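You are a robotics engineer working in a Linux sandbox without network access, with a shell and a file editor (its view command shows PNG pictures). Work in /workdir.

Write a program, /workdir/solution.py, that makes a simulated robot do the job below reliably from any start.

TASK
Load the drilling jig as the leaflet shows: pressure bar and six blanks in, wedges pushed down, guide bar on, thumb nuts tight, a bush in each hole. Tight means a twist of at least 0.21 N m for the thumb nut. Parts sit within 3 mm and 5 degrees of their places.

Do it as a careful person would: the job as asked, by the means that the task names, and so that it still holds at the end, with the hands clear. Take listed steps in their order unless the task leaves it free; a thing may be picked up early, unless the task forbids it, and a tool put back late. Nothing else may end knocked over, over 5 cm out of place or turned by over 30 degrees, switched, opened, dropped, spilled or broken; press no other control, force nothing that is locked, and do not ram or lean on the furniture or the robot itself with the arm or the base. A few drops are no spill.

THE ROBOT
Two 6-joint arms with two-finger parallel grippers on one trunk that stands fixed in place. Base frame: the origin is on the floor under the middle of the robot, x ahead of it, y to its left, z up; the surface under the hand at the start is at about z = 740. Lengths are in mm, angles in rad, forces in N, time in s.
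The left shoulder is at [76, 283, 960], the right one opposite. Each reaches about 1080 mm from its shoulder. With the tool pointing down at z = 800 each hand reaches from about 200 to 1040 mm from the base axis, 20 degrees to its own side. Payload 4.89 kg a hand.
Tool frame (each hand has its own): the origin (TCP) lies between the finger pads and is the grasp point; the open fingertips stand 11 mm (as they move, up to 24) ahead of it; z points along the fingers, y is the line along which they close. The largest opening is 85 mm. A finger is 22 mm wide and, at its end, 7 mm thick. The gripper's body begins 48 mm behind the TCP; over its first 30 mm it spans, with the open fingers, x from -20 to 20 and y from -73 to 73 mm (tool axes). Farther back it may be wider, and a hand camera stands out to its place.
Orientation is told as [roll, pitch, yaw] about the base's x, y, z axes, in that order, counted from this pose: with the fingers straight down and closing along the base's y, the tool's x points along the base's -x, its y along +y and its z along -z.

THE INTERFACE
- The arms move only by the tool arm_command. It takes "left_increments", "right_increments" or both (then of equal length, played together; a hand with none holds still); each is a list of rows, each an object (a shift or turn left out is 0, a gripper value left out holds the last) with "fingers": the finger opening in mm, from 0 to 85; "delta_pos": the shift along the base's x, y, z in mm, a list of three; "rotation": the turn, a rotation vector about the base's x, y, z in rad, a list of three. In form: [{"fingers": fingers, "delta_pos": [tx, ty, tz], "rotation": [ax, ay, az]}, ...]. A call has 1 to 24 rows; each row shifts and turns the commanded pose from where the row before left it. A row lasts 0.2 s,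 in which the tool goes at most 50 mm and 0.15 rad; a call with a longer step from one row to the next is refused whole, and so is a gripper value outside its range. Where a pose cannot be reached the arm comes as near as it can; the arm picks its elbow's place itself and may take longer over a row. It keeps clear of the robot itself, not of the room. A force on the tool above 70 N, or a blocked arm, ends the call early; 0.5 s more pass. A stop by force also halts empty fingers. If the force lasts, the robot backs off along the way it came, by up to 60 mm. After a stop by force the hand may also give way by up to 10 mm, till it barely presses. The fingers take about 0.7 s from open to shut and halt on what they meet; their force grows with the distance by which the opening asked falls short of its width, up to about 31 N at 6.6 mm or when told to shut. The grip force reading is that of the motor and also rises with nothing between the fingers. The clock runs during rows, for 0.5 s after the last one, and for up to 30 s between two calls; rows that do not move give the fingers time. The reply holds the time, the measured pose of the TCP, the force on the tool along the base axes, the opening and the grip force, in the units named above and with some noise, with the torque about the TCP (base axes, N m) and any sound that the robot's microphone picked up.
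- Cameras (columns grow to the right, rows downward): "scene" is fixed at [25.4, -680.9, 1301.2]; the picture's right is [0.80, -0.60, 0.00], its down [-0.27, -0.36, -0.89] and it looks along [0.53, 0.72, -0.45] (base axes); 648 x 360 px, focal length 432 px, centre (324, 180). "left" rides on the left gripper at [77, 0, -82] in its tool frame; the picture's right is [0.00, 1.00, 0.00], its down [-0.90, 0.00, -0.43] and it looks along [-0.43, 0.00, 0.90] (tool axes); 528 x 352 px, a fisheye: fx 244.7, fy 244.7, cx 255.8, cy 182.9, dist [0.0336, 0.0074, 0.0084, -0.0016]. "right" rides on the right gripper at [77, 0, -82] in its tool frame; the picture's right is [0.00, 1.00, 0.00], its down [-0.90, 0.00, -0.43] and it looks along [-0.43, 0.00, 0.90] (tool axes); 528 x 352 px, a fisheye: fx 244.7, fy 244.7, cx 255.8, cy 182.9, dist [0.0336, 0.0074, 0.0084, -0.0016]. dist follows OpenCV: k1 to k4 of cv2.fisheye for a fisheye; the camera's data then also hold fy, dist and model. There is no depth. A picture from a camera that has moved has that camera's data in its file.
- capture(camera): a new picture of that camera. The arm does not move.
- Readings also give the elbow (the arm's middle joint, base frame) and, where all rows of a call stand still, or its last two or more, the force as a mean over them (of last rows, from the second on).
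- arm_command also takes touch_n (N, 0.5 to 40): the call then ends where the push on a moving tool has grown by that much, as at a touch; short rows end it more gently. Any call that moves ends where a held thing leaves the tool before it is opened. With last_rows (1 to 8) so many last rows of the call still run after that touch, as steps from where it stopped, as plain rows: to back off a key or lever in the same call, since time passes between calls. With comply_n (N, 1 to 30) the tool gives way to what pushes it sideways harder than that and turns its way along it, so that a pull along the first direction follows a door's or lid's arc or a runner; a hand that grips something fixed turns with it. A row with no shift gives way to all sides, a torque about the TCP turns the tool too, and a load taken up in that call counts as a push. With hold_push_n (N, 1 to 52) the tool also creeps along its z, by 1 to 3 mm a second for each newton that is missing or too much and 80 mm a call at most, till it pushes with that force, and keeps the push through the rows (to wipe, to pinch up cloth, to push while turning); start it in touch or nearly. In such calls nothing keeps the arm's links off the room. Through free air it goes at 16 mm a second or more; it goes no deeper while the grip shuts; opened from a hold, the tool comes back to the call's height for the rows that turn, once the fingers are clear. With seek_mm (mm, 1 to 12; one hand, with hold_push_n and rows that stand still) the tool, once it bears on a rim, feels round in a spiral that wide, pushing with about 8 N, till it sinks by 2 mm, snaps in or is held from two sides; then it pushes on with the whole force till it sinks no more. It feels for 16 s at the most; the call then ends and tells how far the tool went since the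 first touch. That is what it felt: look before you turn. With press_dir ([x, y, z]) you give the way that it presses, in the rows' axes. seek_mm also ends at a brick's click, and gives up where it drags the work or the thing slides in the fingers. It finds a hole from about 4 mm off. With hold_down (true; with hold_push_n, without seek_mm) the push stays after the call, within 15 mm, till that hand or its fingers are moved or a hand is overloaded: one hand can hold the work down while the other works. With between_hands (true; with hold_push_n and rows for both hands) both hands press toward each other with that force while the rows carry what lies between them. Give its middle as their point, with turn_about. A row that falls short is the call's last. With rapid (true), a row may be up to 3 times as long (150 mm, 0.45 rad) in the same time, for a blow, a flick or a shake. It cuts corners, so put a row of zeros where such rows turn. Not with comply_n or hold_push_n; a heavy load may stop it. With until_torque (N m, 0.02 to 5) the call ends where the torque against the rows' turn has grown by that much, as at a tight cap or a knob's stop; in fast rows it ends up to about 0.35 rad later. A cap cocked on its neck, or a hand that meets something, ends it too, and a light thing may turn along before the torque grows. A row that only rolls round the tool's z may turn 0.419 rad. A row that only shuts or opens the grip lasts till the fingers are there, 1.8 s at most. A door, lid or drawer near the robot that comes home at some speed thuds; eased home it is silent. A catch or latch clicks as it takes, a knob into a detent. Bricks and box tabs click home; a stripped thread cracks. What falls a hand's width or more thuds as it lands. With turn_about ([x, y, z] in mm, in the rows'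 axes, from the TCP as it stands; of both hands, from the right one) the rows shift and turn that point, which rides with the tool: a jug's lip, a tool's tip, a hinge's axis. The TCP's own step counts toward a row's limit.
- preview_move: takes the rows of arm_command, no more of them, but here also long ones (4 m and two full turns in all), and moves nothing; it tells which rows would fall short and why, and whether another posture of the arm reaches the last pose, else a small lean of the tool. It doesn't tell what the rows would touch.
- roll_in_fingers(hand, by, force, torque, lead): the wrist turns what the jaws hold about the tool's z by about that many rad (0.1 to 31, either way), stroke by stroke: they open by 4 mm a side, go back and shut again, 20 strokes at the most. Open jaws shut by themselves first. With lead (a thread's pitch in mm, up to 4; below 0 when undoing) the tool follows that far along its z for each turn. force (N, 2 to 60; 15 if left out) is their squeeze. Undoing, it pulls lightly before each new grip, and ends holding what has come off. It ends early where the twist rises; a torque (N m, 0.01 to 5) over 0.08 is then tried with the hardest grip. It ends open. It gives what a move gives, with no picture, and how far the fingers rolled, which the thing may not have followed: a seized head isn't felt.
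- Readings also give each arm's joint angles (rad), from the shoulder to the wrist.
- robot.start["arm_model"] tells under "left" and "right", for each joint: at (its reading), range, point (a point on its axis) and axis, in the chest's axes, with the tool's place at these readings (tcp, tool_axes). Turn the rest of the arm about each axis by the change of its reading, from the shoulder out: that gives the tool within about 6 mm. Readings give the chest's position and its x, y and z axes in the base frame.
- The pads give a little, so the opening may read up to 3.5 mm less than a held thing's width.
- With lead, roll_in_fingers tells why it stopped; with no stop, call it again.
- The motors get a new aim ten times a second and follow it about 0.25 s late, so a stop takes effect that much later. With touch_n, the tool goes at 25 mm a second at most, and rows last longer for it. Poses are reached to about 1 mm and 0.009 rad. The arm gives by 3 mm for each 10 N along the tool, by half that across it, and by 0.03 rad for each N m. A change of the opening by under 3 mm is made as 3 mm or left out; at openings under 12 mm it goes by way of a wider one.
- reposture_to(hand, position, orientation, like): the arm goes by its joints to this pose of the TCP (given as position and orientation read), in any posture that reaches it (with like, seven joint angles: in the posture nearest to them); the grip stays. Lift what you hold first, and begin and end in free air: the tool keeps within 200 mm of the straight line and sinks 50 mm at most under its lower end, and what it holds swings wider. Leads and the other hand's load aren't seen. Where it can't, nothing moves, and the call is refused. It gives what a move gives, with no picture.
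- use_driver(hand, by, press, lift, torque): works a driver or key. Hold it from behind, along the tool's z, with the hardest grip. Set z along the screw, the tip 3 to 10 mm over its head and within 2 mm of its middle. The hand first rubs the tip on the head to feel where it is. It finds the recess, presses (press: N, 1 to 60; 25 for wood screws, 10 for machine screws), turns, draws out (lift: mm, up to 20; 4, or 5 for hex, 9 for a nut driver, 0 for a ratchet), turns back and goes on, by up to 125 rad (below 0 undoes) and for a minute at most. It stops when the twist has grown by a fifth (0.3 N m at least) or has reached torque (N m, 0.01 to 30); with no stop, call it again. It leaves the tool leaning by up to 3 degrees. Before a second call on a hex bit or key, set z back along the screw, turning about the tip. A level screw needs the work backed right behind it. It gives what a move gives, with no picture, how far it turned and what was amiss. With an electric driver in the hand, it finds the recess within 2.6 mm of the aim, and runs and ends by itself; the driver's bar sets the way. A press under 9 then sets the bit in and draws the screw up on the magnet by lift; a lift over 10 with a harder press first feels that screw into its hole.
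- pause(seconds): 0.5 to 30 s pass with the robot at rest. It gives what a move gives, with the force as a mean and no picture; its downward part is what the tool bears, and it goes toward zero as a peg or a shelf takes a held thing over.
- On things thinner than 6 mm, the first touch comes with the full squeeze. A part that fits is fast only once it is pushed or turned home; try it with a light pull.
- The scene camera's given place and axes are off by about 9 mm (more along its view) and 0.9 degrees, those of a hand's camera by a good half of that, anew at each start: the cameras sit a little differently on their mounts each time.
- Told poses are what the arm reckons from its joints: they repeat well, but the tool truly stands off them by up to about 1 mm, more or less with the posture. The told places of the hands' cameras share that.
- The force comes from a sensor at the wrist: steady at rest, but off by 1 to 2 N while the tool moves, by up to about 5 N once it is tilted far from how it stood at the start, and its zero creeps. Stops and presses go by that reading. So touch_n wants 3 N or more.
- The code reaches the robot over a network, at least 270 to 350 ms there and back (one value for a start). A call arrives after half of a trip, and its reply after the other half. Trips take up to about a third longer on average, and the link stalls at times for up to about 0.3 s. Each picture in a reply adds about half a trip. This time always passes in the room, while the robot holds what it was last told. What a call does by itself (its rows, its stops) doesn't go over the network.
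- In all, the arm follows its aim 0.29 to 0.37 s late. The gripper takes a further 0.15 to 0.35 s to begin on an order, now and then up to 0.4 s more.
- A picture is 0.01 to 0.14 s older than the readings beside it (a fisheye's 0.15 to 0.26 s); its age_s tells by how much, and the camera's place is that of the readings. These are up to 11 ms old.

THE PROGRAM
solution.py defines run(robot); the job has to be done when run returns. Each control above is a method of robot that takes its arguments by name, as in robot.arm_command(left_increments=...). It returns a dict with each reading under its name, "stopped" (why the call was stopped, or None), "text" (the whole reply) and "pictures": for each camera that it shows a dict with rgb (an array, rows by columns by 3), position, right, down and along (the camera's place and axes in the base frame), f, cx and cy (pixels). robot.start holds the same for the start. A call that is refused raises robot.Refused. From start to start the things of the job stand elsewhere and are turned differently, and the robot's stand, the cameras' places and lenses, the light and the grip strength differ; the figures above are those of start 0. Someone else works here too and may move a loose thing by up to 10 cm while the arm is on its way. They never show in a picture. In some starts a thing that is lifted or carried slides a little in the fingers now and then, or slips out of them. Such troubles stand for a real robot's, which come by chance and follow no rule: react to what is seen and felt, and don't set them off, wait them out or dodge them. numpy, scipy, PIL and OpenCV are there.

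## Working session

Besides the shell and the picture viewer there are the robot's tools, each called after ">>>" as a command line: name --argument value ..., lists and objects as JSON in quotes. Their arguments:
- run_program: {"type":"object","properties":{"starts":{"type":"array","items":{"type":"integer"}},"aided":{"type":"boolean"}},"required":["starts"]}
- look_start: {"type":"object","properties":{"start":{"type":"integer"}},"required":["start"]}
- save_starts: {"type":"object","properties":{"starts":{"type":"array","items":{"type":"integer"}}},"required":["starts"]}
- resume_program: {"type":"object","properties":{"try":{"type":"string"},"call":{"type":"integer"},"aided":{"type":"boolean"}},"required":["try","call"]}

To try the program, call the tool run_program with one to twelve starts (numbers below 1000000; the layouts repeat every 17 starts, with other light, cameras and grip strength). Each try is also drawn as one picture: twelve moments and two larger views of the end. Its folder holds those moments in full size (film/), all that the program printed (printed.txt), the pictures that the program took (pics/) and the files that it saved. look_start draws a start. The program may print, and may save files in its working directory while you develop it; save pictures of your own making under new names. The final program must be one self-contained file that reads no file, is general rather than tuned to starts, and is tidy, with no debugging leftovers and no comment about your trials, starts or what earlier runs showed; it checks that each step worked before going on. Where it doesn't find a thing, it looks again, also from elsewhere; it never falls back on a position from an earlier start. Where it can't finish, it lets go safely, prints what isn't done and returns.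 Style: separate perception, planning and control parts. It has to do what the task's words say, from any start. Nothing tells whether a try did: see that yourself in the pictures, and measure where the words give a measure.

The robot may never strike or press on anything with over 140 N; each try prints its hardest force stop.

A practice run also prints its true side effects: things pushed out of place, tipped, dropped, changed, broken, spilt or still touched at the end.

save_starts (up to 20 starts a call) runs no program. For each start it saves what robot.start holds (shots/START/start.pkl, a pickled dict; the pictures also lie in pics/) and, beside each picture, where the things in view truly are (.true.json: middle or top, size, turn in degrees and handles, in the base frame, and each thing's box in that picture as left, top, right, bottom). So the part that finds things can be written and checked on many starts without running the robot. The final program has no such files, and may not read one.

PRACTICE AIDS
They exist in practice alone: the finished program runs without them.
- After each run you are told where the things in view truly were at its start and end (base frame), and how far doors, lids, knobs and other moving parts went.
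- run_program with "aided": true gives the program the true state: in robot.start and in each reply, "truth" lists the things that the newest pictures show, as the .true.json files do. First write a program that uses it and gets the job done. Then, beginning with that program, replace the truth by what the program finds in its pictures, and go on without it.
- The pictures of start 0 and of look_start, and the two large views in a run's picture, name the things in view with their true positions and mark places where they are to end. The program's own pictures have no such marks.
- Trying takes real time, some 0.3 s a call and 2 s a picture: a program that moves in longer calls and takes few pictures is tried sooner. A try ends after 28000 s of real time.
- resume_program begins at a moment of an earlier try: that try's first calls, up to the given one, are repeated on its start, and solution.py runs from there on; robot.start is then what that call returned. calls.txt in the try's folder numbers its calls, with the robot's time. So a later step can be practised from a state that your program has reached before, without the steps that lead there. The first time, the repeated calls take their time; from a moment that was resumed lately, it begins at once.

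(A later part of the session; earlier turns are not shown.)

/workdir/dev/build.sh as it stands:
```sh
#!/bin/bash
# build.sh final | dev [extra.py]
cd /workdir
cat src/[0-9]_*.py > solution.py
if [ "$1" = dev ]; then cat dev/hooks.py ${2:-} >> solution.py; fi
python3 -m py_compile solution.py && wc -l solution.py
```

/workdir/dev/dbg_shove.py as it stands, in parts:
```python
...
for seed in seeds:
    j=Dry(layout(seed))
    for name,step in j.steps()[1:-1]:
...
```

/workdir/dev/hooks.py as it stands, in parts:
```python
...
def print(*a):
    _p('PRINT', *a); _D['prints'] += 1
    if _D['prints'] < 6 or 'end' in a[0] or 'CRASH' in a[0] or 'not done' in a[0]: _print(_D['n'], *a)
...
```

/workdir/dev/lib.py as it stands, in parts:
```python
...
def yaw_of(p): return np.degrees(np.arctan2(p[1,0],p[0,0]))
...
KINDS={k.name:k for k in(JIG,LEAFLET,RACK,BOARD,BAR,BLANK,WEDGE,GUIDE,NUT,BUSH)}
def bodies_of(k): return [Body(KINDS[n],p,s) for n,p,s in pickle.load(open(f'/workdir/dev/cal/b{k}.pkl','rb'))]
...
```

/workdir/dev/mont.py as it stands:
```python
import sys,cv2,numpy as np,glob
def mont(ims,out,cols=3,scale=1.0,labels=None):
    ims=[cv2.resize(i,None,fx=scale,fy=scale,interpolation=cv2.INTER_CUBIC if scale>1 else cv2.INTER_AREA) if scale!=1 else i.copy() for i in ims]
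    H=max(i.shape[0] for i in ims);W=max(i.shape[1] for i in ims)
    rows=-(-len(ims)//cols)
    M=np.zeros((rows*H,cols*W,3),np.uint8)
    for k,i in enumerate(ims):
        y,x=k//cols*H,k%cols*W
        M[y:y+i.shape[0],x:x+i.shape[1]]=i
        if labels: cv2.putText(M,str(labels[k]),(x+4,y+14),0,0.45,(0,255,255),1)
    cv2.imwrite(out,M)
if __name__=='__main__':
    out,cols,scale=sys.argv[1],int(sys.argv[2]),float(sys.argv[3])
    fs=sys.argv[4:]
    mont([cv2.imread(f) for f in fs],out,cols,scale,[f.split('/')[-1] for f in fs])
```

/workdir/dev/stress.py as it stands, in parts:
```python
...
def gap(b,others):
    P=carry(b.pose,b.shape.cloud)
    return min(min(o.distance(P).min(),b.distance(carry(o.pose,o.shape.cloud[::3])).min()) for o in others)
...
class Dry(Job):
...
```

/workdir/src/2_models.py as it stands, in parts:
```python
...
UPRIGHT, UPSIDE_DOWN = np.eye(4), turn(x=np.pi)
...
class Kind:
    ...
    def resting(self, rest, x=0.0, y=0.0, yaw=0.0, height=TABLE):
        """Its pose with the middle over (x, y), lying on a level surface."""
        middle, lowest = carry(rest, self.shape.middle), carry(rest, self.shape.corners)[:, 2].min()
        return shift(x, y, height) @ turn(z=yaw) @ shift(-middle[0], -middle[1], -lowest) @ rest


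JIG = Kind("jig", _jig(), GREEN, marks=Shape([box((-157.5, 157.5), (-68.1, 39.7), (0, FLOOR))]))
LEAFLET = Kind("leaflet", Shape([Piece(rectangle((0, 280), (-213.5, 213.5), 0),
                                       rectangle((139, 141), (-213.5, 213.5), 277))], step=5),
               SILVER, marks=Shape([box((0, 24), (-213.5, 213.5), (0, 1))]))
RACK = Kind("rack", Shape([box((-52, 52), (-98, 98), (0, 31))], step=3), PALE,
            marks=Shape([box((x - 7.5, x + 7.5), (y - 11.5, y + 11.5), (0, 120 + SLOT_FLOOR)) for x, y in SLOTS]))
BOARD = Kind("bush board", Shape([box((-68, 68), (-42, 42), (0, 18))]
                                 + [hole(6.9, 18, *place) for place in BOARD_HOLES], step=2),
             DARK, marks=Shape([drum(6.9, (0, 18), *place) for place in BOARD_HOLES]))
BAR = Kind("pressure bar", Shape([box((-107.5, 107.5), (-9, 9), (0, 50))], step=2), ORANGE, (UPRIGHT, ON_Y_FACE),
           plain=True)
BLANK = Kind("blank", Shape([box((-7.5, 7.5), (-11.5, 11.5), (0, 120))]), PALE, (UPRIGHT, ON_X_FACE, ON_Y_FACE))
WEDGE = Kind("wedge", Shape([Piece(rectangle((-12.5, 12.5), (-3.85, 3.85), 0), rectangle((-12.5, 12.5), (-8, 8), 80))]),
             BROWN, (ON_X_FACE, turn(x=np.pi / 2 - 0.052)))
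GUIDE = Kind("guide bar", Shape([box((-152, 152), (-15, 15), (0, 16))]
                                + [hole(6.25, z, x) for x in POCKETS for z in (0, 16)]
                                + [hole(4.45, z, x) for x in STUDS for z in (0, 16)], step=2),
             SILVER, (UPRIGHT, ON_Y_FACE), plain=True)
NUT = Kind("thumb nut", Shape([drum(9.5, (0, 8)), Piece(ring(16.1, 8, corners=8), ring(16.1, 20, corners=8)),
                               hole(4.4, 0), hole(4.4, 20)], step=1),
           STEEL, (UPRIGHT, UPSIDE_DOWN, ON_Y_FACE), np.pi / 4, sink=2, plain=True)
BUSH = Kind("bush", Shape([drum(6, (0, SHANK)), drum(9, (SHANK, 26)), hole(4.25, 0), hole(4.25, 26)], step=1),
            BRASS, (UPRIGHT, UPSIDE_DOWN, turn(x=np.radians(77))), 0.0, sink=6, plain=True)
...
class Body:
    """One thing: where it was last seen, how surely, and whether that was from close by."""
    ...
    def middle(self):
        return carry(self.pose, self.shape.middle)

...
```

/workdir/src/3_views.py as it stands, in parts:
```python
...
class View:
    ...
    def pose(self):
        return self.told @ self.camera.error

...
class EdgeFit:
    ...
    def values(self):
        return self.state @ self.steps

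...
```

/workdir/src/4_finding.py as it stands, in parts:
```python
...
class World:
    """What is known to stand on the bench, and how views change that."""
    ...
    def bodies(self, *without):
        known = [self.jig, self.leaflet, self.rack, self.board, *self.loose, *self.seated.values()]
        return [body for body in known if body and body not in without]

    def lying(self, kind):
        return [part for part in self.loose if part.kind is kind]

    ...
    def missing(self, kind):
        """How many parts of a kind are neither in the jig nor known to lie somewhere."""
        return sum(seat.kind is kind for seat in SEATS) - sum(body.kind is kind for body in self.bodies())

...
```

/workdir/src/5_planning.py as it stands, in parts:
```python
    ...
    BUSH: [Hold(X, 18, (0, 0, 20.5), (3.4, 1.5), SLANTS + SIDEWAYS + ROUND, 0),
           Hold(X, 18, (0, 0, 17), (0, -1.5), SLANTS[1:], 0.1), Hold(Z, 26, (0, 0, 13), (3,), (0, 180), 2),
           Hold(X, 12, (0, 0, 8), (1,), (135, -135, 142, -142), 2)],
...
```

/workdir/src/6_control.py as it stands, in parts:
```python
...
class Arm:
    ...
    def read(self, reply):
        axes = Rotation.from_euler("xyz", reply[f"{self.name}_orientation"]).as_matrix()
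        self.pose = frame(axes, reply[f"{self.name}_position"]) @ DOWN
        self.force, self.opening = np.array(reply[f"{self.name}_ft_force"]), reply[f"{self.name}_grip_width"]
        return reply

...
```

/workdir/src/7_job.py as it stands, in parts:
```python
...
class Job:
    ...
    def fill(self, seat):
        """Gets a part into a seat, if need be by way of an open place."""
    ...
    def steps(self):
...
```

```bash
cd /workdir; grep -n -i -B12 -A12 drag runs/032_start56/log.txt | cut -c1-220 | head -80; grep -n -A32 "def plan_drag" src.bak_0540/5_planning.py; grep -n -A22 "def drag" src.bak_0540/7_job.py
```

```text
108-[216 528s]    feel True rest[ 0.3 -0.   7.1] rot[ 0.1 -0.  -0.1] F[-0.5  0.2  1.3] w0.0
109-[219 534s]    press True tip 844.3 F[-4.4  0.5 23.4]
110-[223 547s]    feel True rest[0.4 0.5 7.2] rot[ 0.1 -0.  -0.1] F[0.1 0.6 2. ] w0.0
111-[226 552s]    press True tip 844.0 F[-2.5  1.5 24.8]
112-[230 565s]    feel True rest[0.1 0.5 7.3] rot[ 0.1 -0.  -0.1] F[0.  0.  0.6] w0.0
113-[233 571s]    press True tip 844.0 F[-2.6  2.2 22.2]
114-[237 583s]    feel True rest[ 0.  -0.2  7.4] rot[ 0.1 -0.1 -0. ] F[-0.1  0.3  0.7] w0.0
115-[240 589s]    press True tip 843.9 F[-2.7  1.4 23.8]
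116-[241 592s] PLAN guide bar 0 right seat from [ 673.7 -249.   748. ] cost 1.4 0.3 0.4 yaw 2>90 slant 0>0 open 44 40
117-[244 600s]    fit1 guide bar 0.08 d[-0.4  0.2  0. ] r[0.  0.  1.2] err[  6.3 -29.9   0. ] tilt0
118-[250 613s] found guide bar 0.87[ 668. -219.]z1
119-[250 613s]    foreign False [ 668.4 -219.2  748. ]
120:[250 613s] PLAN guide bar  right drag from [ 668.4 -219.2  748. ] cost 0.0 0.1 0.1 yaw 3>3 slant 0>0 open 44 44
121-[252 622s]    fit1 guide bar 0.95 d[0.3 0.2 0. ] r[ 0.  0. -0.] err[ 1.8 -0.   0. ] tilt0
122-[254 627s]    feel False rest[-0.4 -0.2  0. ] rot[0. 0. 0.] F[0.1 0.4 0.7] w44.9
123-[256 631s]    feel False rest[-0.1 -0.3 -0.8] rot[-0.   0.1  0. ] F[-0.5  0.7  0.4] w30.0
124-[258 635s] PLAN guide bar 0 right seat from [ 643.1 -234.3  747. ] cost 0.0 0.3 0.4 yaw 3>90 slant 0>0 open 44 40
125-[261 640s]    fit1 guide bar 0.94 d[ 0.7 -0.2  0. ] r[-0.  -0.   0.1] err[ 1.8 -0.5 -1. ] tilt0
126-[263 646s]    feel False rest[ 0.1 -0.1 -0.4] rot[-0.   0.  -0.1] F[-0.5  0.8  1. ] w43.6
127-[267 655s]    held guide bar 0.86 w30.0 F[ 0.3  0.5 -3. ] T[-6.  5.  3.]  err[ 0.4 -0.1 -0.7] tilt0
128-[267 655s]    jig 0.55 [690.2 -30.4 740.3] -90.1
129-[272 664s]    gave [690.6 -29.8 905.5] -90.2 F[ 1.7  0.  12. ] T[-11.   2.   0.]
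130-[275 672s]    gave [689.1 -29.8 899.5] -90.0 F[ 0.2  1.4 -0.3] T[-18.   5.   2.]
131-[278 681s]    gave [689.  -29.7 900.1] -90.0 F[-0.7  0.4  0.1] T[1. 4. 3.]
132-[279 684s]    feel False rest[-0.1  0.1  1.7] rot[-0.2 -0.2  0. ] F[-0.7  0.1  2.4] w30.0
239:def plan_drag(reach, mount, part, bodies):
240-    """A move that slides a bar by one of its ends to where its middle can be gripped; or None."""
241-    middle = next((grip for grip in grips(part.kind) if abs((part.pose @ grip.tool)[2, 2]) > 0.9), None)
242-    if part.kind not in (BAR, GUIDE) or not middle:
243-        return None
244-    ends = [middle._replace(tool=shift(x=side * offset) @ middle.tool)
245-            for offset in np.arange(60, part.shape.size[0] / 2, 15) for side in (1, -1)]
246-    picks = [(best_stance(reach, mount, part.kind, part.pose, grip, bodies, (14, 10, 7), 1.5), grip) for grip in ends]
247-    pick, grip = min(picks, key=lambda pair: pair[0].cost)
248-    if pick.pose is None:
249-        return None
250-    tool, points = pick.pose @ grip.tool, carry(part.pose, part.shape.cloud)
251-    least = min(room(points, bodies), 5) - 1
252-    for length, angle in itertools.product((30, 50, 70, 100, 130), np.arange(24) * np.pi / 12):
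253-        way = [shift(step * np.cos(angle), step * np.sin(angle)) for step in np.arange(length, 0, -10)]
254-        goal = way[0] @ pick.pose
255-        if (best_stance(reach, mount, part.kind, goal, middle, bodies, (14,), 6).pose is not None
256-                and all(reach.can(step @ tool) and room(carry(step, points), bodies) > least
257-                        and hand_room(reach, step @ tool, pick.opening, bodies) > 1 for step in way)):
258-            return Move(grip, pick, pick._replace(pose=goal))
259-    return None
260-
261-
262-def hover_over(reach, tool, opening, bodies):
263-    """The lowest pose over a grip at which the hand may arrive without feeling its way."""
264-    for height in range(45, 250, 10):
265-        if hand_room(reach, shift(z=height) @ tool, opening, bodies) >= 8:
266-            break
267-    return shift(z=height) @ tool
268-
269-
270-def plan_poke(reach, jig, point, quarters, bodies):
271-    """The roomiest pose, square to the jig, that has the shut fingertips at a point."""
204:    def drag(self, arm, move):
205-        arm.feel(shift(*(move.place.pose - move.pick.pose)[:3, 3] + (0, 0, 1)) @ arm.aim, touch=15)
206-        self.leave(arm, shift(z=-1) @ arm.pose @ arm.held, move.place.opening)
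207-
208-    # ---- putting a part in ----
209-
210-    def height_over(self, arm, seat):
211-        """How far the held part's middle is over where it would be in its seat."""
212-        middle = seat.kind.shape.middle
213-        return carry(arm.pose @ arm.held, middle)[2] - carry(seat.pose(self.world.jig), middle)[2]
214-
215-    def feel_for_stop(self, arm, tool):
216-        """Dips one end of the pressure bar and slides it up to its stop. Gives the tool's true place."""
217-        jig, dip = self.world.jig.pose, STOP_TOP - FLOOR - 7
218-        corner = BAR_SEAT.pose(self.world.jig) @ shift(x=BAR.shape.size[0] / 2)
219-
220-        def dipped(x, z):
221-            return nudge(tool, (x, 0, z, 0, 0.07, 0), corner)
222-
223-        arm.go(dipped(-4, BAR_SEAT.mouth + 4))
224-        arm.feel(dipped(-4, dip), step=3)
225-        if arm.pose[2, 3] > dipped(-4, dip)[2, 3] + 3 or not arm.feel(dipped(7, dip), touch=3.5, step=0.5):
226-            return tool
```

```bash
cd /workdir; cat dev/lib.py; cat dev/hooks.py; cat dev/resume.py; head -30 runs/048_start57/log.txt | cut -c1-200
```

```text
"""Load the program's sections into this namespace, for offline tests."""
import glob,os,pickle,sys,time
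sys.path.insert(0,'/workdir/dev')
for _f in sorted(glob.glob('/workdir/src/[0-9]_*.py')): exec(compile(open(_f).read(),_f,'exec'))
from mont import mont
np.set_printoptions(precision=2,suppress=True,linewidth=200)
def survey_log(layout):
    return pickle.load(open(glob.glob(f'/workdir/runs/01[89]_start{layout+17}/log.pkl')[0],'rb'))
def tool_of(r,h): return frame(Rotation.from_euler('xyz',r[h+'_orientation']).as_matrix()@np.diag([-1.,1,-1]),r[h+'_position'])
def survey_views(k):
    L=survey_log(k); S=L[0]['state']
    cams={h:Camera(L[0]['reply']['pictures'][h],tool_of(S,h)) for h in('left','right')}
    V={h:[View(e['reply']['pictures'][h],cams[h],85) for e in L[1:] if h in e['reply']['pictures']] for h in cams}
    return L,cams,V
def yaw_of(p): return np.degrees(np.arctan2(p[1,0],p[0,0]))
def overlay(view,bodies,K=2,crop=None,others=None):
    im=cv2.resize(view.rgb[...,::-1],None,fx=K,fy=K,interpolation=cv2.INTER_CUBIC)
    for b in bodies:
        rel=inverse(view.pose)@b.pose
        p,_,_=view.outline(b.shape,rel,[o for o in (bodies if others is None else others) if o is not b])
        for q in np.rint((view.pixels(carry(rel,p))+.5)*K-.5).astype(int): im[q[1],q[0]]=(255,0,255)
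    if crop is not None:
        c=np.rint(view.project(np.array([crop[0]]))[0]).astype(int); r=crop[1]
        im=cv2.copyMakeBorder(im,*[r*K]*4,cv2.BORDER_CONSTANT); c=np.clip(c,0,[527,351]); im=im[c[1]*K:(c[1]+2*r)*K,c[0]*K:(c[0]+2*r)*K]
    return im
def survey_cal(k):
    L,cams,V=survey_views(k); C=pickle.load(open(f'/workdir/dev/cal/{k}.pkl','rb'))
    for h in cams:
        cams[h].error=C[h][1]; cams[h].calibrated=True
        for v in V[h]: v.mask_hand(); v.tints
    T={}
    for e in L:
        for t in e['reply'].get('truth',[]): T[t['name'],tuple(t['centre'])]=t
    return V['right']+V['left'],Body(JIG,C['right'][0]),list(T.values())
KINDS={k.name:k for k in(JIG,LEAFLET,RACK,BOARD,BAR,BLANK,WEDGE,GUIDE,NUT,BUSH)}
def bodies_of(k): return [Body(KINDS[n],p,s) for n,p,s in pickle.load(open(f'/workdir/dev/cal/b{k}.pkl','rb'))]
import json
def run_dir(name): return glob.glob(f'/workdir/runs/*{name}')[-1] if not os.path.isdir(name) else name
def run_log(name):
    L=pickle.load(open(run_dir(name)+'/log.pkl','rb'))
    fs=sorted((f[:-4] for f in glob.glob(run_dir(name)+'/pics/*.png') if not os.path.basename(f).startswith('000')),key=lambda f:int(os.path.basename(f).split('_')[0]))
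    for e,f in zip(L,fs[len(fs)-len(L):]): e['file']=f
    return {e['n']:e for e in L}
def view_of(name,e):
    base=e['file']
    pic=json.load(open(base+'.json')); pic['rgb']=cv2.imread(base+'.png')[...,::-1].copy()
    cam=Camera(pic,np.eye(4)); cam.mount=e['mount']; cam.error=e['error']; cam.calibrated=not np.allclose(e['error'],np.eye(4)); cam.bench_tint=e['tint']
    v=View(pic,cam,e['opening']); v.told=e['told']; v.tool=v.told@inverse(cam.mount); v.mask_hand(); return v
def known_of(e): return [Body(KINDS[n],p,s) for n,p,s in e['bodies']]
def show(name,ns,out='/tmp/o.png',K=2,crop=None,cols=2,plain=False):
    L=run_log(name); ims=[]
    for n in ns:
        e=L[n]; v=view_of(name,e); B=[Body(KINDS[k],b,s) for k,a,b,s in e['fits']]
        c=None if crop is None else (B[-1].middle,crop)
        ims.append(overlay(v,[] if plain else B,K,c))
    mont(ims,out,cols,1.0,[str(n) for n in ns])
NAMES={'pressure bar':'pressure bar','blank':'slat blank','wedge':'clamping wedge','guide bar':'guide bar','bush':'drill bush','thumb nut':'thumb nut'}
def truth_of(e,body):
    T=[t for t in e['truth'] if t['name']==NAMES.get(body.kind.name)]
    return min(T,key=lambda t:np.linalg.norm(body.middle-t['centre'])) if T else None


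# ---------------- development hooks ----------------
import pickle as _pickle, time as _time, traceback as _traceback
np.set_printoptions(precision=1, suppress=True, linewidth=220)
_D = dict(n=0, truth=[], t=0, log=[], job=None, prints=0, resume=None)
_NAMES = {'pressure bar': 'pressure bar', 'blank': 'slat blank', 'wedge': 'clamping wedge', 'guide bar': 'guide bar', 'bush': 'drill bush', 'thumb nut': 'thumb nut'}
_KINDS = {k.name: k for k in (JIG, LEAFLET, RACK, BOARD, BAR, BLANK, WEDGE, GUIDE, NUT, BUSH)}
_F = open('log.txt', 'w')
def _p(*a): _F.write(f"[{_D['n']} {_D['t']:.0f}s] " + ' '.join(map(str, a)) + '\n'); _F.flush()
_print = print
def print(*a):
    _p('PRINT', *a); _D['prints'] += 1
    if _D['prints'] < 6 or 'end' in a[0] or 'CRASH' in a[0] or 'not done' in a[0]: _print(_D['n'], *a)
class _Robot:
    def __init__(s, r):
        s._r = r; s.start = r.start; s.Refused = r.Refused
        if _D['resume']: s.start = {**_D['resume']['start'], **{k: v for k, v in r.start.items() if k != 'pictures'}}
    def __getattr__(s, name):
        f = getattr(s._r, name)
        def call(**kw):
            r = f(**kw); _D['n'] += 1; _D['t'] = r.get('time', _D['t'])
            if 'truth' in r: _D['truth'] = r['truth']
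            extra = [l for l in r['text'].split('\n') if not l.startswith(('left_', 'right_', 'time', 'chest', 'stopped', 'truth')) and 'stops so far' not in l and 'joints allow' not in l] if name != 'capture' else []
            if (r.get('stopped') and 'changed by as much' not in r['stopped']) or extra: _p('   !', name, r.get('stopped'), extra)
            return r
        return call
def _tr(body):
    T = [t for t in (_D['truth'] or []) if t['name'] == _NAMES.get(body.kind.name)]
    if not T: return ''
    t = min(T, key=lambda t: np.linalg.norm(body.middle - t['centre']))
    return f"err{body.middle - t['centre']} tilt{t['tilt']}"
def _yaw(p): return round(float(np.degrees(np.arctan2(p[1, 0], p[0, 0]))), 1)
def _hook(owner, name, after):
    f = owner[name] if isinstance(owner, dict) else getattr(owner, name)
    def g(*a, **k):
        r = f(*a, **k); after(r, *a, **k); return r
    if isinstance(owner, dict): owner[name] = g
    else: setattr(owner, name, g)
def _b(b): return b and (b.kind.name, b.pose.copy(), b.score)
def _ub(b): return b and Body(_KINDS[b[0]], b[1].copy(), b[2])
def _state(j):
    w = j.world
    return dict(fix={k: _b(getattr(w, k)) for k in ('jig', 'leaflet', 'rack', 'board')}, loose=[_b(b) for b in w.loose], first=[_b(b) for b in w.first_parts],
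                seated={SEATS.index(s): _b(b) for s, b in w.seated.items()},
                arms={a.name: dict(aim=a.aim, checks=a.checks.copy(), held=a.held, width=a.width, part=_b(a.part), camera=dict(a.camera.__dict__)) for a in j.arms})
def _restore(j, s):
    w = j.world
    for k, b in s['fix'].items(): setattr(w, k, _ub(b))
    w.loose = [_ub(b) for b in s['loose']]; w.first_parts = [_ub(b) for b in s['first']]; w.seated = {SEATS[i]: _ub(b) for i, b in s['seated'].items()}
    for a in j.arms:
        d = dict(s['arms'][a.name]); a.camera.__dict__.update(d.pop('camera')); a.part = _ub(d.pop('part')); a.__dict__.update(d)
    for hand, pic, opening in _D['resume'].get('views', []):
        v = View(dict(pic, rgb=cv2.imdecode(pic['rgb'], 1)), getattr(j, hand).camera, opening); w.first_views.append(v)
def _look(v, arm):
    v.n = _D['n']; j = _D['job']
    _D['log'].append(dict(n=v.n, hand=arm.name, opening=arm.opening, told=v.told, mount=arm.camera.mount, error=arm.camera.error, tint=arm.camera.bench_tint, truth=_D['truth'], fits=[],
                          bodies=[_b(b) for b in j.world.bodies()], held=arm.part and (arm.part.kind.name, arm.held.copy()), state=_state(j)))
    v.entry = _D['log'][-1]
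_hook(Arm, 'look', _look)
def _fit(r, body, views, doubt, *a):
    if len(views) == 1 or (0 < len(views) < 4 and a[1:]):
        for v in views: v.entry['fits'].append((body.kind.name, body.pose.copy(), r.pose, r.score))
        d = inverse(body.pose) @ r.pose
        if body.kind is not JIG: _p(f'   fit{len(views)} {body.kind.name} {r.score:.2f} d{r.middle - body.middle} r{np.degrees(rotation_vector(d[:3, :3]))} {_tr(r)}')
        else: _p(f'   jig {r.score:.2f} {r.pose[:3, 3]} {_yaw(r.pose)}')
_hook(globals(), 'fit_body', _fit)
def _held(r, kind, held, view, others):
    view.entry['fits'].append((kind.name, view.tool @ held, view.tool @ r[0], r[1]))
    pads = shift(z=fingertip(view.opening) - 8); d = inverse(pads) @ r[0] @ inverse(held) @ pads
    _p(f'   held {kind.name} {r[1]:.2f} w{view.opening} F{[a for a in _D['job'].arms if a.part][0].force} T{[a for a in _D['job'].arms if a.part][0].torque * 100}', '' if np.allclose(d, np.eye(4), atol=1e-4) else f'SLID d{d[:3, 3]} r{np.degrees(rotation_vector(d[:3, :3]))}', _tr(Body(kind, view.tool @ r[0])))
_hook(globals(), 'fit_held', _held)
_hook(globals(), 'calibrate', lambda r, cam, far, close, jig: _p(f'calibrated {len(close)} {r.score:.2f} {r.pose[:3, 3]} {_yaw(r.pose)} mount {cam.error[:3, 3]} {1000 * rotation_vector(cam.error[:3, :3])}'))
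_hook(globals(), 'find_lying', lambda r, kind, *a: _p('found', kind.name, ' '.join(f'{b.score:.2f}{b.middle[:2].round()}z{b.pose[2, 2]:.0f}' for b in r)))
_hook(globals(), 'find_racked', lambda r, *a: _p('racked', ' '.join(f'{b.kind.name[0]}{b.score:.2f}' for b in r)))
_hook(globals(), 'find_fixture', lambda r, *a: _p('fixture', r.kind.name, f'{r.score:.2f} {r.pose[:3, 3]} {_yaw(r.pose)}'))
_hook(World, 'is_foreign', lambda r, w, b: _p('   foreign', r, b.middle))
def _plan(r, job, parts, ways):
    if not r: return parts and _p('NOPLAN', [(b.kind.name, b.middle) for b in parts])
    part, arm, m, make = r; way = getattr(make, '__name__', 'seat'); a, b = m.pick.pose @ m.grip.tool, m.place.pose @ m.grip.tool
    _p(f"PLAN {part.kind.name} {make.args[0].x if way == 'seat' else ''} {arm.name} {way} from {part.middle} cost {m.grip.cost:.1f} {m.pick.cost:.1f} {m.place.cost:.1f} yaw {np.degrees(arm.reach.coordinates(a)[3]):.0f}>{np.degrees(arm.reach.coordinates(b)[3]):.0f} slant {np.degrees(slant(a)):.0f}>{np.degrees(slant(b)):.0f} open {m.pick.opening} {m.place.opening}")
_hook(Job, 'plan', _plan)
_hook(Arm, 'feel', lambda r, arm, goal, **k: _p(f'   feel {r} rest{arm.pose[:3, 3] - goal[:3, 3]} rot{np.degrees(rotation_vector(arm.pose[:3, :3] @ goal[:3, :3].T))} F{arm.force} w{arm.opening}'))
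_hook(Arm, 'press', lambda r, arm, force: _p(f'   press {r} tip {arm.pose[2, 3] - fingertip(0):.1f} F{arm.force}'))
_hook(Arm, 'screw', lambda r, arm, *a: _p(f'   screw {r} z{(arm.pose @ arm.held)[2, 3]:.1f} F{arm.force} w{arm.opening}'))
_hook(Arm, 'seek', lambda r, arm, *a: _p(f'   seek {r} {(arm.pose @ arm.held)[:3, 3]} F{arm.force}'))
_hook(Arm, 'is_caught', lambda r, arm: _p('   CAUGHT', r))
_hook(World, 'find_in_seat', lambda r, *a: _p('   in seat', [(b.middle, round(b.score, 2)) for b in r]))
_hook(World, 'shows_seated', lambda r, w, seat, views: r or _p('   NOT SHOWN', seat.kind.name, seat.x))
_hook(Arm, 'rub', lambda r, arm, *a: _p(f'   rub {(arm.pose @ arm.held)[:3, 3]} {_yaw(arm.pose)} F{arm.force} T{arm.torque * 100}'))
def _read(r, arm, reply): arm.torque = np.array(reply[f'{arm.name}_torque'])
_hook(Arm, 'read', _read)
_hook(Job, 'feel_for_stop', lambda r, job, arm, tool: _p('   stop', (r - tool)[:3, 3]))
def _init(r, job, robot):
    _D.update(job=job)
    if _D['resume']: _restore(job, _D['resume']['state']); _D['n'] = _D['resume']['n']
_hook(Job, '__init__', _init)
_run = run
def run(robot):
    t = _time.process_time(); wrapped = _Robot(robot)
    start = {**wrapped.start, 'pictures': {k: {**p, 'rgb': None} for k, p in wrapped.start['pictures'].items()}}
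    try: _run(wrapped)
    except Exception: print('CRASH ' + _traceback.format_exc())
    print('end; cpu', round(_time.process_time() - t), 'seated', len(_D['job'].world.seated))
    _pickle.dump(_D['log'], open('log.pkl', 'wb')); _pickle.dump(start, open('start.pkl', 'wb'))
"""resume.py RUN CALL [extra.py] [views]: builds a dev solution that goes on from the picture taken at that call."""
import sys,base64,subprocess
exec(open('/workdir/dev/lib.py').read())
name,n=sys.argv[1],int(sys.argv[2]); L=run_log(name)
R=dict(n=n,state=L[n]['state'],start=pickle.load(open(run_dir(name)+'/start.pkl','rb')))
if 'views' in sys.argv:
    R['views']=[(e['hand'],dict(json.load(open(e['file']+'.json')),rgb=cv2.imencode('.jpg',cv2.imread(e['file']+'.png')[...,::-1],[1,93])[1]),e['opening']) for e in L.values() if not e['state']['fix']['rack']]
extra=open(sys.argv[3]).read() if len(sys.argv)>3 and sys.argv[3].endswith('.py') else ''
open('/tmp/extra.py','w').write(f"import base64 as _b64\n_D['resume']=_pickle.loads(_b64.b64decode({base64.b64encode(pickle.dumps(R))!r}))\nJob.take_stock=lambda self: None\n"+extra)
subprocess.run(['/workdir/dev/build.sh','dev','/tmp/extra.py'])
[18 29s] fixture jig 0.48 [695.5 -21.4 739.2] -90.1
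[18 29s] fixture leaflet 0.78 [852.   71.6 740.7] -1.8
[28 52s] calibrated 5 0.56 [687.2 -30.8 739.1] -90.1 mount [ 1.1  0.5 -8.2] [-5.  -4.7  0.7]
[41 80s] calibrated 6 0.55 [688.3 -29.6 740.3] -89.9 mount [-5.4 -5.9 -6.8] [-2.7 -8.5 -4. ]
[41 80s] fixture rack 0.56 [659.  221.1 740. ] -71.9
[41 80s] racked b0.50 b0.41 b0.37 b0.35 w0.51 w0.50 b0.53 b0.51
[41 80s] fixture bush board 0.64 [ 703.6 -334.7  740. ] 0.0
[41 80s] found pressure bar 0.82[592. -36.]z1 0.35[654. 442.]z1 0.30[649. 401.]z1 0.30[642. 412.]z0
[41 80s] found guide bar 0.79[ 672. -231.]z1
[41 80s] found thumb nut 0.75[487. -50.]z1 0.68[795. -98.]z1
[41 80s] found bush 0.65[794. -29.]z1 0.64[ 539. -288.]z1 0.63[ 789. -148.]z1 0.62[ 382. -177.]z1 0.61[ 662. -465.]z1 0.61[ 593. -307.]z1
[41 80s] PLAN pressure bar 0 right seat from [591.6 -36.2 765. ] cost 0.0 0.3 0.5 yaw -100>-90 slant 0>0 open 32 28
[43 113s]    fit1 pressure bar 0.91 d[-0. -0.  0.] r[ 0.   0.  -0.1] err[-0.5 -0.2  0. ] tilt0
[45 118s]    feel False rest[0.1 0.4 0.2] rot[-0.2 -0.1 -0.1] F[-0.5  0.   0.5] w32.0
[47 122s]    feel False rest[-0.2 -0.   0.4] rot[-0.1 -0.1 -0.1] F[-1.   0.2 -1.4] w17.9
[50 127s]    held pressure bar 0.85 w17.9 F[-0.6 -0.1 -0.8] T[ 2. -8.  0.] SLID d[0.  0.  2.9] r[0. 0. 0.] err[-0.2 -1.3 -3.3] tilt1
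[50 127s]    jig 0.64 [687.8 -29.8 740.2] -90.0
[52 132s]    feel False rest[ 0.5  0.7 -0.7] rot[-0.   0.2 -0.1] F[-0.7  0.2 -1.4] w17.9
[53 136s]    feel True rest[ 0.4  5.5 -0.1] rot[ 0.3  0.2 -0. ] F[-0.7  1.  -0.9] w17.9
[54 140s]    stop [-0.  -0.9 -0. ]
[55 143s]    feel False rest[ 0.1  0.2 -0.2] rot[-0.1 -0.2 -0.1] F[-0.1 -0.1  1.9] w17.9
[58 147s]    jig 0.66 [688.4 -29.8 739.9] -89.9
[58 147s]    fit1 pressure bar 0.92 d[-0.7 -0.6 -1. ] r[-0.1 -0.6 -0.1] err[ 0.3 -0.4 -1.1] tilt0
[58 147s] PLAN blank 85 left seat from [690.5 201.6 806. ] cost 0.0 1.0 0.1 yaw -71>-90 slant 0>0 open 33 33
[61 155s]    fit1 blank 0.63 d[-1.2 -0.3 -0.2] r[-0.1  0.   0.1] err[-1.6 -0.8 -0.2] tilt0
[63 160s]    feel False rest[-0.4 -0.8  0.2] rot[-0.2  0.1 -0.1] F[-0.2  0.2  0.6] w32.8
[65 164s]    feel False rest[-1.  -1.  -0.1] rot[-0.2  0.1 -0.1] F[-0.1 -0.1 -0.8] w23.0
[68 170s]    held blank 0.78 w23.0 F[ 0.4  0.3 -0.7] T[-4.  5.  2.]  err[-1.5 -0.4 -0.8] tilt1
[68 170s]    jig 0.58 [687.5 -30.8 739.7] -90.1
[71 181s]    feel False rest[-0.  -0.3  3. ] rot[0.2 0.1 0.2] F[0.1 1.  3.7] w22.6
```

```bash
cd /workdir; grep -h -B1 -A3 "fit1.*err" runs/*/log.txt | grep "fit1" | awk '{ if ($0 ~ /guide bar/) s=$6; else if ($0 ~ /thumb nut|pressure bar/) s=$6; else s=$5; if (s+0 < 0.25) print }' | cut -c1-160 | head -40
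```

```text
[214 570s]    fit1 guide bar 0.08 d[ 2.2 -0.2  0. ] r[0.  0.  0.4] err[ 12.  -28.7   0. ] tilt0
[213 573s]    fit1 guide bar 0.04 d[-1.7  1.8  0. ] r[0.  0.  0.2] err[77.3 17.9  0. ] tilt0
[268 1010s]    fit1 bush 0.00 d[-0.8 -0.2  0. ] r[0. 0. 0.] err[52.1 31.4  4. ] tilt90
[325 1187s]    fit1 bush -0.00 d[ 1.8 -1.3  0. ] r[0. 0. 0.] err[ -1.3 -70.6   4. ] tilt90
[244 600s]    fit1 guide bar 0.08 d[-0.4  0.2  0. ] r[0.  0.  1.2] err[  6.3 -29.9   0. ] tilt0
[315 1155s]    fit1 bush 0.02 d[0.7 0.7 0. ] r[0. 0. 0.] err[66.4 -4.6  0. ] tilt0
[228 586s]    fit1 guide bar 0.08 d[ 0.6 -6.2  0. ] r[0.  0.  0.4] err[ 92.  -23.2   0. ] tilt0
[299 1059s]    fit1 bush 0.01 d[-0.2 -0.1  0. ] r[0. 0. 0.] err[-43.2  40.1   0. ] tilt0
[375 1265s]    fit1 bush 0.01 d[-0.1 -0.1  0. ] r[0. 0. 0.] err[-74.8 -50.5   5. ] tilt77
[215 541s]    fit1 guide bar 0.09 d[0.4 0.4 0. ] r[ 0.   0.  -0.7] err[ 68.2 -27.6   0. ] tilt0
```

```bash
cd /workdir; cat > dev/stress_real.py <<'EOF'
"""stress_real.py FIRST LAST: real layouts, a little jittered, with the guide bar and a bush always moved."""
import sys
args=list(map(int,sys.argv[1:])); sys.argv=['x']
exec(open('/workdir/dev/stress.py').read().split("if __name__")[0])
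def layout(seed):
    r=np.random.default_rng(seed); B=bodies_of(seed%17); w=World()
    w.jig,w.leaflet,w.board,w.rack=(next(b for b in B if b.kind is k) for k in (JIG,LEAFLET,BOARD,RACK))
    w.loose=[b for b in B if b.kind in (BAR,BLANK,WEDGE,GUIDE,NUT,BUSH)]
    for b in w.loose: b.checked=True
    for k in (BAR,BLANK,WEDGE,GUIDE,NUT,BUSH):
        extra=-w.missing(k)
        for b in sorted(w.lying(k),key=lambda b:b.score)[:max(extra,0)]: w.loose.remove(b)
    return w
class Dry2(Dry):
    def __init__(s,w,seed):
        super().__init__(w); s.r=np.random.default_rng(seed); s.count={}; s.when={GUIDE:0,BUSH:s.r.integers(6),NUT:s.r.integers(2) if s.r.random()<.3 else -1,BAR:0 if s.r.random()<.3 else -1}
    def pick(s,arm,part,move):
        n=s.count[part.kind]=s.count.get(part.kind,-1)+1; s.last=part
        if s.when.get(part.kind)==n:
            for _ in range(300):
                a,d=s.r.uniform(0,6.28),s.r.uniform(30,100); rest=part.kind.rests[2] if part.kind is BUSH and s.r.random()<.5 else UPRIGHT
                b=Body(part.kind,part.kind.resting(rest,*(part.middle[:2]+d*np.array([np.cos(a),np.sin(a)])),np.radians(yaw_of(part.pose)) if part.kind in (GUIDE,BAR) else a*7))
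                if gap(b,s.world.bodies(part))>4 and b.middle[0]>330: part.pose=b.pose; s.notes.append('moved '+part.kind.name[:4]); return None
        s.moved=True
        return super().pick(arm,part,move)
if __name__=='__main__':
  for seed in (range(*args) if len(args)==2 else args):
    j=Dry2(layout(seed),seed); t=time.time(); res='ok'
    for name,step in j.steps()[1:-1]:
        try: step()
        except Trouble as e:
            kind=next((k for k in KINDS.values() if k.name in name),None)
            res=f'FAIL {name}: {e} '+' '.join(f'{b.middle[:2].round()} up{b.pose[2,2]:.1f} gap{gap(b,j.world.bodies(b)):.0f}' for b in j.world.lying(kind)); break
    print(seed,res,j.notes,f'{time.time()-t:.0f}s',flush=True)
EOF
sed -i 's/Hold(Z, 26, (0, 0, 13), (3,), (0, 180), 2)/Hold(Z, 26, (0, 0, 13), (3, 0), (0, 180), 2)/' src/5_planning.py
export OMP_NUM_THREADS=1 OPENBLAS_NUM_THREADS=1
(timeout 560 python3 dev/stress_real.py 0 51 > /tmp/r1.txt 2>&1 &) ; timeout 560 python3 dev/stress_real.py 51 102 > /tmp/r2.txt 2>&1; cat /tmp/r1.txt /tmp/r2.txt | grep -E "FAIL|SHOVE|Error|Trace" | cut -c1-250; wc -l /tmp/r?.txt
```

```text
54 ok ['moved pres', 'moved guid', 'SHOVE guid [65. -1.  0.]', 'moved bush', 'aside bush', 'aside bush'] 12s
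Traceback (most recent call last):
AttributeError: 'Fake' object has no attribute 'look'
   9 /tmp/r1.txt
  27 /tmp/r2.txt
  36 total
```

```bash
cd /workdir; tail -22 /tmp/r1.txt | cut -c1-200; tail -3 /tmp/r2.txt; pgrep -af stress
```

```text
0 ok ['moved pres', 'moved guid', 'moved thum', 'moved bush'] 11s
1 ok ['aside bush', 'moved pres', 'moved guid', 'moved bush', 'aside bush'] 14s
2 ok ['moved guid', 'moved thum', 'moved bush', 'aside bush', 'aside bush'] 14s
3 ok ['moved guid', 'moved thum', 'moved bush', 'aside bush'] 17s
4 ok ['aside bush', 'moved guid', 'moved bush'] 11s
5 ok ['aside bush', 'moved guid', 'moved bush'] 18s
6 ok ['moved guid', 'moved bush'] 11s
7 ok ['aside bush', 'moved guid', 'moved bush', 'aside bush', 'aside bush'] 16s
8 ok ['aside bush', 'moved guid', 'aside bush', 'moved bush'] 14s
    views.append(arm.look())
                 ^^^^^^^^
AttributeError: 'Fake' object has no attribute 'look'
10181 timeout 560 python3 dev/stress_real.py 0 51
```

```bash
cd /workdir; cat /tmp/r1.txt | tail -30 | cut -c1-200; python3 - <<'EOF'
exec(open('/workdir/dev/lib.py').read())
import collections
for k in range(17): print(k,dict(collections.Counter(b.kind.name for b in bodies_of(k))))
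EOF
```

```text
0 ok ['moved pres', 'moved guid', 'moved thum', 'moved bush'] 11s
1 ok ['aside bush', 'moved pres', 'moved guid', 'moved bush', 'aside bush'] 14s
2 ok ['moved guid', 'moved thum', 'moved bush', 'aside bush', 'aside bush'] 14s
3 ok ['moved guid', 'moved thum', 'moved bush', 'aside bush'] 17s
4 ok ['aside bush', 'moved guid', 'moved bush'] 11s
5 ok ['aside bush', 'moved guid', 'moved bush'] 18s
6 ok ['moved guid', 'moved bush'] 11s
7 ok ['aside bush', 'moved guid', 'moved bush', 'aside bush', 'aside bush'] 16s
8 ok ['aside bush', 'moved guid', 'aside bush', 'moved bush'] 14s
9 ok ['moved guid', 'moved thum', 'aside thum', 'moved bush', 'aside bush'] 15s
Traceback (most recent call last):
  File "/workdir/dev/stress_real.py", line 30, in <module>
    try: step()
         ~~~~^^
  File "/workdir/src/7_job.py", line 153, in clear_round_jig
    self.search_everywhere(kind)
    ~~~~~~~~~~~~~~~~~~~~~~^^^^^^
  File "/workdir/src/7_job.py", line 101, in search_everywhere
    self.world.find_again(kind, [view for arm in self.arms for view in self.survey(arm, yaw)], BENCH)
                                                                       ~~~~~~~~~~~^^^^^^^^^^
  File "/workdir/src/7_job.py", line 54, in survey
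    return self.look_from(arm, [pointing((x, y, TABLE + 320), yaw) for x, y in SURVEY[arm.name]])
           ~~~~~~~~~~~~~~^^^^^^^^^^^^^^^^^^^^^^^^^^^^^^^^^^^^^^^^^^^^^^^^^^^^^^^^^^^^^^^^^^^^^^^^
  File "/workdir/src/7_job.py", line 50, in look_from
    views.append(arm.look())
                 ^^^^^^^^
AttributeError: 'Fake' object has no attribute 'look'
0 {'jig': 1, 'leaflet': 1, 'rack': 1, 'bush board': 1, 'blank': 6, 'wedge': 2, 'pressure bar': 1, 'guide bar': 1, 'thumb nut': 2, 'bush': 6}
1 {'jig': 1, 'leaflet': 1, 'rack': 1, 'bush board': 1, 'blank': 6, 'wedge': 2, 'pressure bar': 1, 'guide bar': 1, 'thumb nut': 2, 'bush': 6}
2 {'jig': 1, 'leaflet': 1, 'rack': 1, 'bush board': 1, 'blank': 6, 'wedge': 2, 'pressure bar': 1, 'guide bar': 1, 'thumb nut': 2, 'bush': 6}
3 {'jig': 1, 'leaflet': 1, 'rack': 1, 'bush board': 1, 'blank': 6, 'wedge': 2, 'pressure bar': 1, 'guide bar': 1, 'thumb nut': 2, 'bush': 6}
4 {'jig': 1, 'leaflet': 1, 'rack': 1, 'bush board': 1, 'blank': 6, 'wedge': 2, 'pressure bar': 1, 'guide bar': 1, 'thumb nut': 2, 'bush': 6}
5 {'jig': 1, 'leaflet': 1, 'rack': 1, 'bush board': 1, 'blank': 6, 'wedge': 2, 'pressure bar': 1, 'guide bar': 1, 'thumb nut': 2, 'bush': 6}
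6 {'jig': 1, 'leaflet': 1, 'rack': 1, 'bush board': 1, 'blank': 6, 'wedge': 2, 'pressure bar': 1, 'guide bar': 1, 'thumb nut': 2, 'bush': 6}
7 {'jig': 1, 'leaflet': 1, 'rack': 1, 'bush board': 1, 'blank': 6, 'wedge': 2, 'pressure bar': 1, 'guide bar': 1, 'thumb nut': 2, 'bush': 6}
8 {'jig': 1, 'leaflet': 1, 'rack': 1, 'bush board': 1, 'blank': 6, 'wedge': 2, 'pressure bar': 1, 'guide bar': 1, 'thumb nut': 2, 'bush': 6}
9 {'jig': 1, 'leaflet': 1, 'rack': 1, 'bush board': 1, 'blank': 6, 'wedge': 2, 'pressure bar': 1, 'guide bar': 1, 'thumb nut': 2, 'bush': 6}
10 {'jig': 1, 'leaflet': 1, 'rack': 1, 'bush board': 1, 'blank': 6, 'wedge': 2, 'pressure bar': 1, 'guide bar': 1, 'thumb nut': 2, 'bush': 5}
11 {'jig': 1, 'leaflet': 1, 'rack': 1, 'bush board': 1, 'blank': 6, 'wedge': 2, 'pressure bar': 1, 'guide bar': 1, 'thumb nut': 2, 'bush': 6}
12 {'jig': 1, 'leaflet': 1, 'rack': 1, 'bush board': 1, 'blank': 6, 'wedge': 2, 'pressure bar': 1, 'guide bar': 1, 'thumb nut': 2, 'bush': 6}
13 {'jig': 1, 'leaflet': 1, 'rack': 1, 'bush board': 1, 'blank': 6, 'wedge': 2, 'pressure bar': 1, 'guide bar': 1, 'thumb nut': 2, 'bush': 6}
14 {'jig': 1, 'leaflet': 1, 'rack': 1, 'bush board': 1, 'blank': 6, 'wedge': 2, 'pressure bar': 1, 'guide bar': 1, 'thumb nut': 2, 'bush': 6}
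15 {'jig': 1, 'leaflet': 1, 'rack': 1, 'bush board': 1, 'blank': 6, 'wedge': 2, 'pressure bar': 1, 'guide bar': 1, 'thumb nut': 2, 'bush': 6}
16 {'jig': 1, 'leaflet': 1, 'rack': 1, 'bush board': 1, 'blank': 6, 'wedge': 2, 'pressure bar': 1, 'guide bar': 1, 'thumb nut': 2, 'bush': 6}
```

```bash
cd /workdir; python3 - <<'EOF'
s=open('dev/stress_real.py').read()
s=s.replace("    return w\n","    if w.missing(BUSH): w.loose.append(Body(BUSH,BUSH.resting(UPRIGHT,400,-450),.6,True))\n    return w\n")
s=s.replace("if __name__=='__main__':","""    def fill(s,seat):
        if seat.kind not in (BLANK,WEDGE): return super().fill(seat)
        p=s.world.lying(seat.kind)[0]; s.world.loose.remove(p); p.pose=seat.pose(s.world.jig); s.world.seated[seat]=p
if __name__=='__main__':""")
open('dev/stress_real.py','w').write(s)
EOF
export OMP_NUM_THREADS=1 OPENBLAS_NUM_THREADS=1
(python3 dev/stress_real.py 100 270 > /tmp/r1.txt 2>&1 &) ; (python3 dev/stress_real.py 270 440 > /tmp/r2.txt 2>&1 &); sleep 570; cat /tmp/r1.txt /tmp/r2.txt | grep -E "FAIL|SHOVE|Error|Trace" | cut -c1-250; wc -l /tmp/r?.txt
```

```text
108 ok ['moved pres', 'moved guid', 'SHOVE guid [65. -2.  0.]', 'moved bush', 'aside bush'] 8s
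122 ok ['moved guid', 'SHOVE guid [-65.   1.   0.]', 'moved thum', 'moved bush', 'aside bush'] 8s
123 ok ['moved bush', 'moved pres', 'moved guid', 'SHOVE guid [65. -0.  0.]', 'moved thum'] 8s
125 ok ['moved guid', 'SHOVE guid [65. -2.  0.]', 'moved bush', 'aside bush'] 10s
149 FAIL bush in place: there is no room to grip the bush [ 901. -224.] up0.2 gap15 ['aside bush', 'moved bush', 'moved pres', 'moved guid', 'moved thum'] 15s
153 FAIL guide bar in place: there is no room to grip the guide bar [ 621. -164.] up1.0 gap6 ['moved pres', 'moved guid'] 2s
272 FAIL guide bar in place: there is no room to grip the guide bar [ 673. -213.] up1.0 gap12 ['moved guid'] 3s
294 FAIL guide bar in place: there is no room to grip the guide bar [ 685. -219.] up1.0 gap8 ['moved bush', 'moved guid'] 10s
306 FAIL guide bar in place: there is no room to grip the guide bar [ 676. -217.] up1.0 gap9 ['moved pres', 'moved guid'] 3s
  61 /tmp/r1.txt
  63 /tmp/r2.txt
 124 total
```

```bash
cd /workdir; sed -e "s#src=open.*#src=open('/workdir/dev/stress_real.py').read().rsplit('if __name__',1)[0].replace('args=list','#')#" -e 's/j=Dry(layout(seed))/j=Dry2(layout(seed),seed)/' dev/dbg_shove.py > dev/dbg_shove2.py; OMP_NUM_THREADS=1 python3 dev/dbg_shove2.py 149 153 272 294 306 2>&1 | grep -v left | head -60; python3 -c "
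import cv2,numpy as np
ims=[cv2.resize(cv2.imread(f'/tmp/sh{s}.png'),None,fx=.62,fy=.62,interpolation=cv2.INTER_AREA) for s in (149,153,272,294,306,306)]
cv2.imwrite('/tmp/sh.png',np.vstack([np.hstack(ims[:3]),np.hstack(ims[3:])]))"
```

```text
sed: -e expression #1, char 110: unknown option to 's'
[ WARN:0@0.024] global loadsave.cpp:275 findDecoder imread_('/tmp/sh149.png'): can't open/read file: check file path/integrity
Traceback (most recent call last):
  File "<string>", line 3, in <module>
    ims=[cv2.resize(cv2.imread(f'/tmp/sh{s}.png'),None,fx=.62,fy=.62,interpolation=cv2.INTER_AREA) for s in (149,153,272,294,306,306)]
         ~~~~~~~~~~^^^^^^^^^^^^^^^^^^^^^^^^^^^^^^^^^^^^^^^^^^^^^^^^^^^^^^^^^^^^^^^^^^^^^^^^^^^^^^^
cv2.error: OpenCV(4.12.0) /io/opencv/modules/imgproc/src/resize.cpp:4208: error: (-215:Assertion failed) !ssize.empty() in function 'resize'
```

```bash
cd /workdir; python3 - <<'EOF'
s=open('dev/dbg_shove.py').read()
s=s.replace("""open('/workdir/dev/stress.py').read().split("if __name__")[0]""","""open('/workdir/dev/stress_real.py').read().rsplit("if __name__",1)[0]""").replace("j=Dry(layout(seed))","j=Dry2(layout(seed),seed)")
open('dev/dbg_shove2.py','w').write(s)
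EOF
OMP_NUM_THREADS=1 python3 dev/dbg_shove2.py 149 153 272 294 306 2>&1 | grep -v left | head -60; python3 -c "
import cv2,numpy as np
ims=[cv2.resize(cv2.imread(f'/tmp/sh{s}.png'),None,fx=.62,fy=.62,interpolation=cv2.INTER_AREA) for s in (149,153,272,294,306,306)]
cv2.imwrite('/tmp/sh.png',np.vstack([np.hstack(ims[:3]),np.hstack(ims[3:])]))"
```

```text
149 bush in place there is no room to grip the bush ['aside bush', 'moved bush', 'moved pres', 'moved guid', 'moved thum']
   right [ 0.95 -0.31] .....
   right [1.   0.08] ....x
   right [0.89 0.46] xxxxx
   right [0.65 0.76] xxxxx
   right [0.31 0.95] xxxxx
   right [-0.08  1.  ] xxxxx
   right [-0.46  0.89] xxxxx
   right [-0.76  0.65] xxxxx
   right [-0.95  0.31] .xxxx
   right [-1.   -0.08] .ggxx
   right [-0.89 -0.46] .ggxx
   right [-0.65 -0.76] .gggg
   right [-0.31 -0.95] .gggg
   right [ 0.08 -1.  ] .gggg
   right [ 0.46 -0.89] .gggg
   right [ 0.76 -0.65] .gg..
153 guide bar in place there is no room to grip the guide bar ['moved pres', 'moved guid']
   right [-1.    0.07] xxxxx
   right [-0.07 -1.  ] gxxxx
   right [ 1.   -0.07] xxxxx
   right [0.07 1.  ] xxxxx
272 guide bar in place there is no room to grip the guide bar ['moved guid']
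   right [-1.    0.07] ..ggg
   right [-0.07 -1.  ] xxxxx
   right [ 1.   -0.07] xxxxx
   right [0.07 1.  ] gxxxx
294 guide bar in place there is no room to grip the guide bar ['moved bush', 'moved guid']
   right [1.   0.03] xxxxx
   right [-0.03  1.  ] xxxxx
   right [-1.   -0.03] .gxxx
   right [ 0.03 -1.  ] .xxxx
306 guide bar in place there is no room to grip the guide bar ['moved pres', 'moved guid']
   right [-1.    0.07] ..ggg
   right [-0.07 -1.  ] xxxxx
   right [ 1.   -0.07] xxxxx
   right [0.07 1.  ] gxxxx
```

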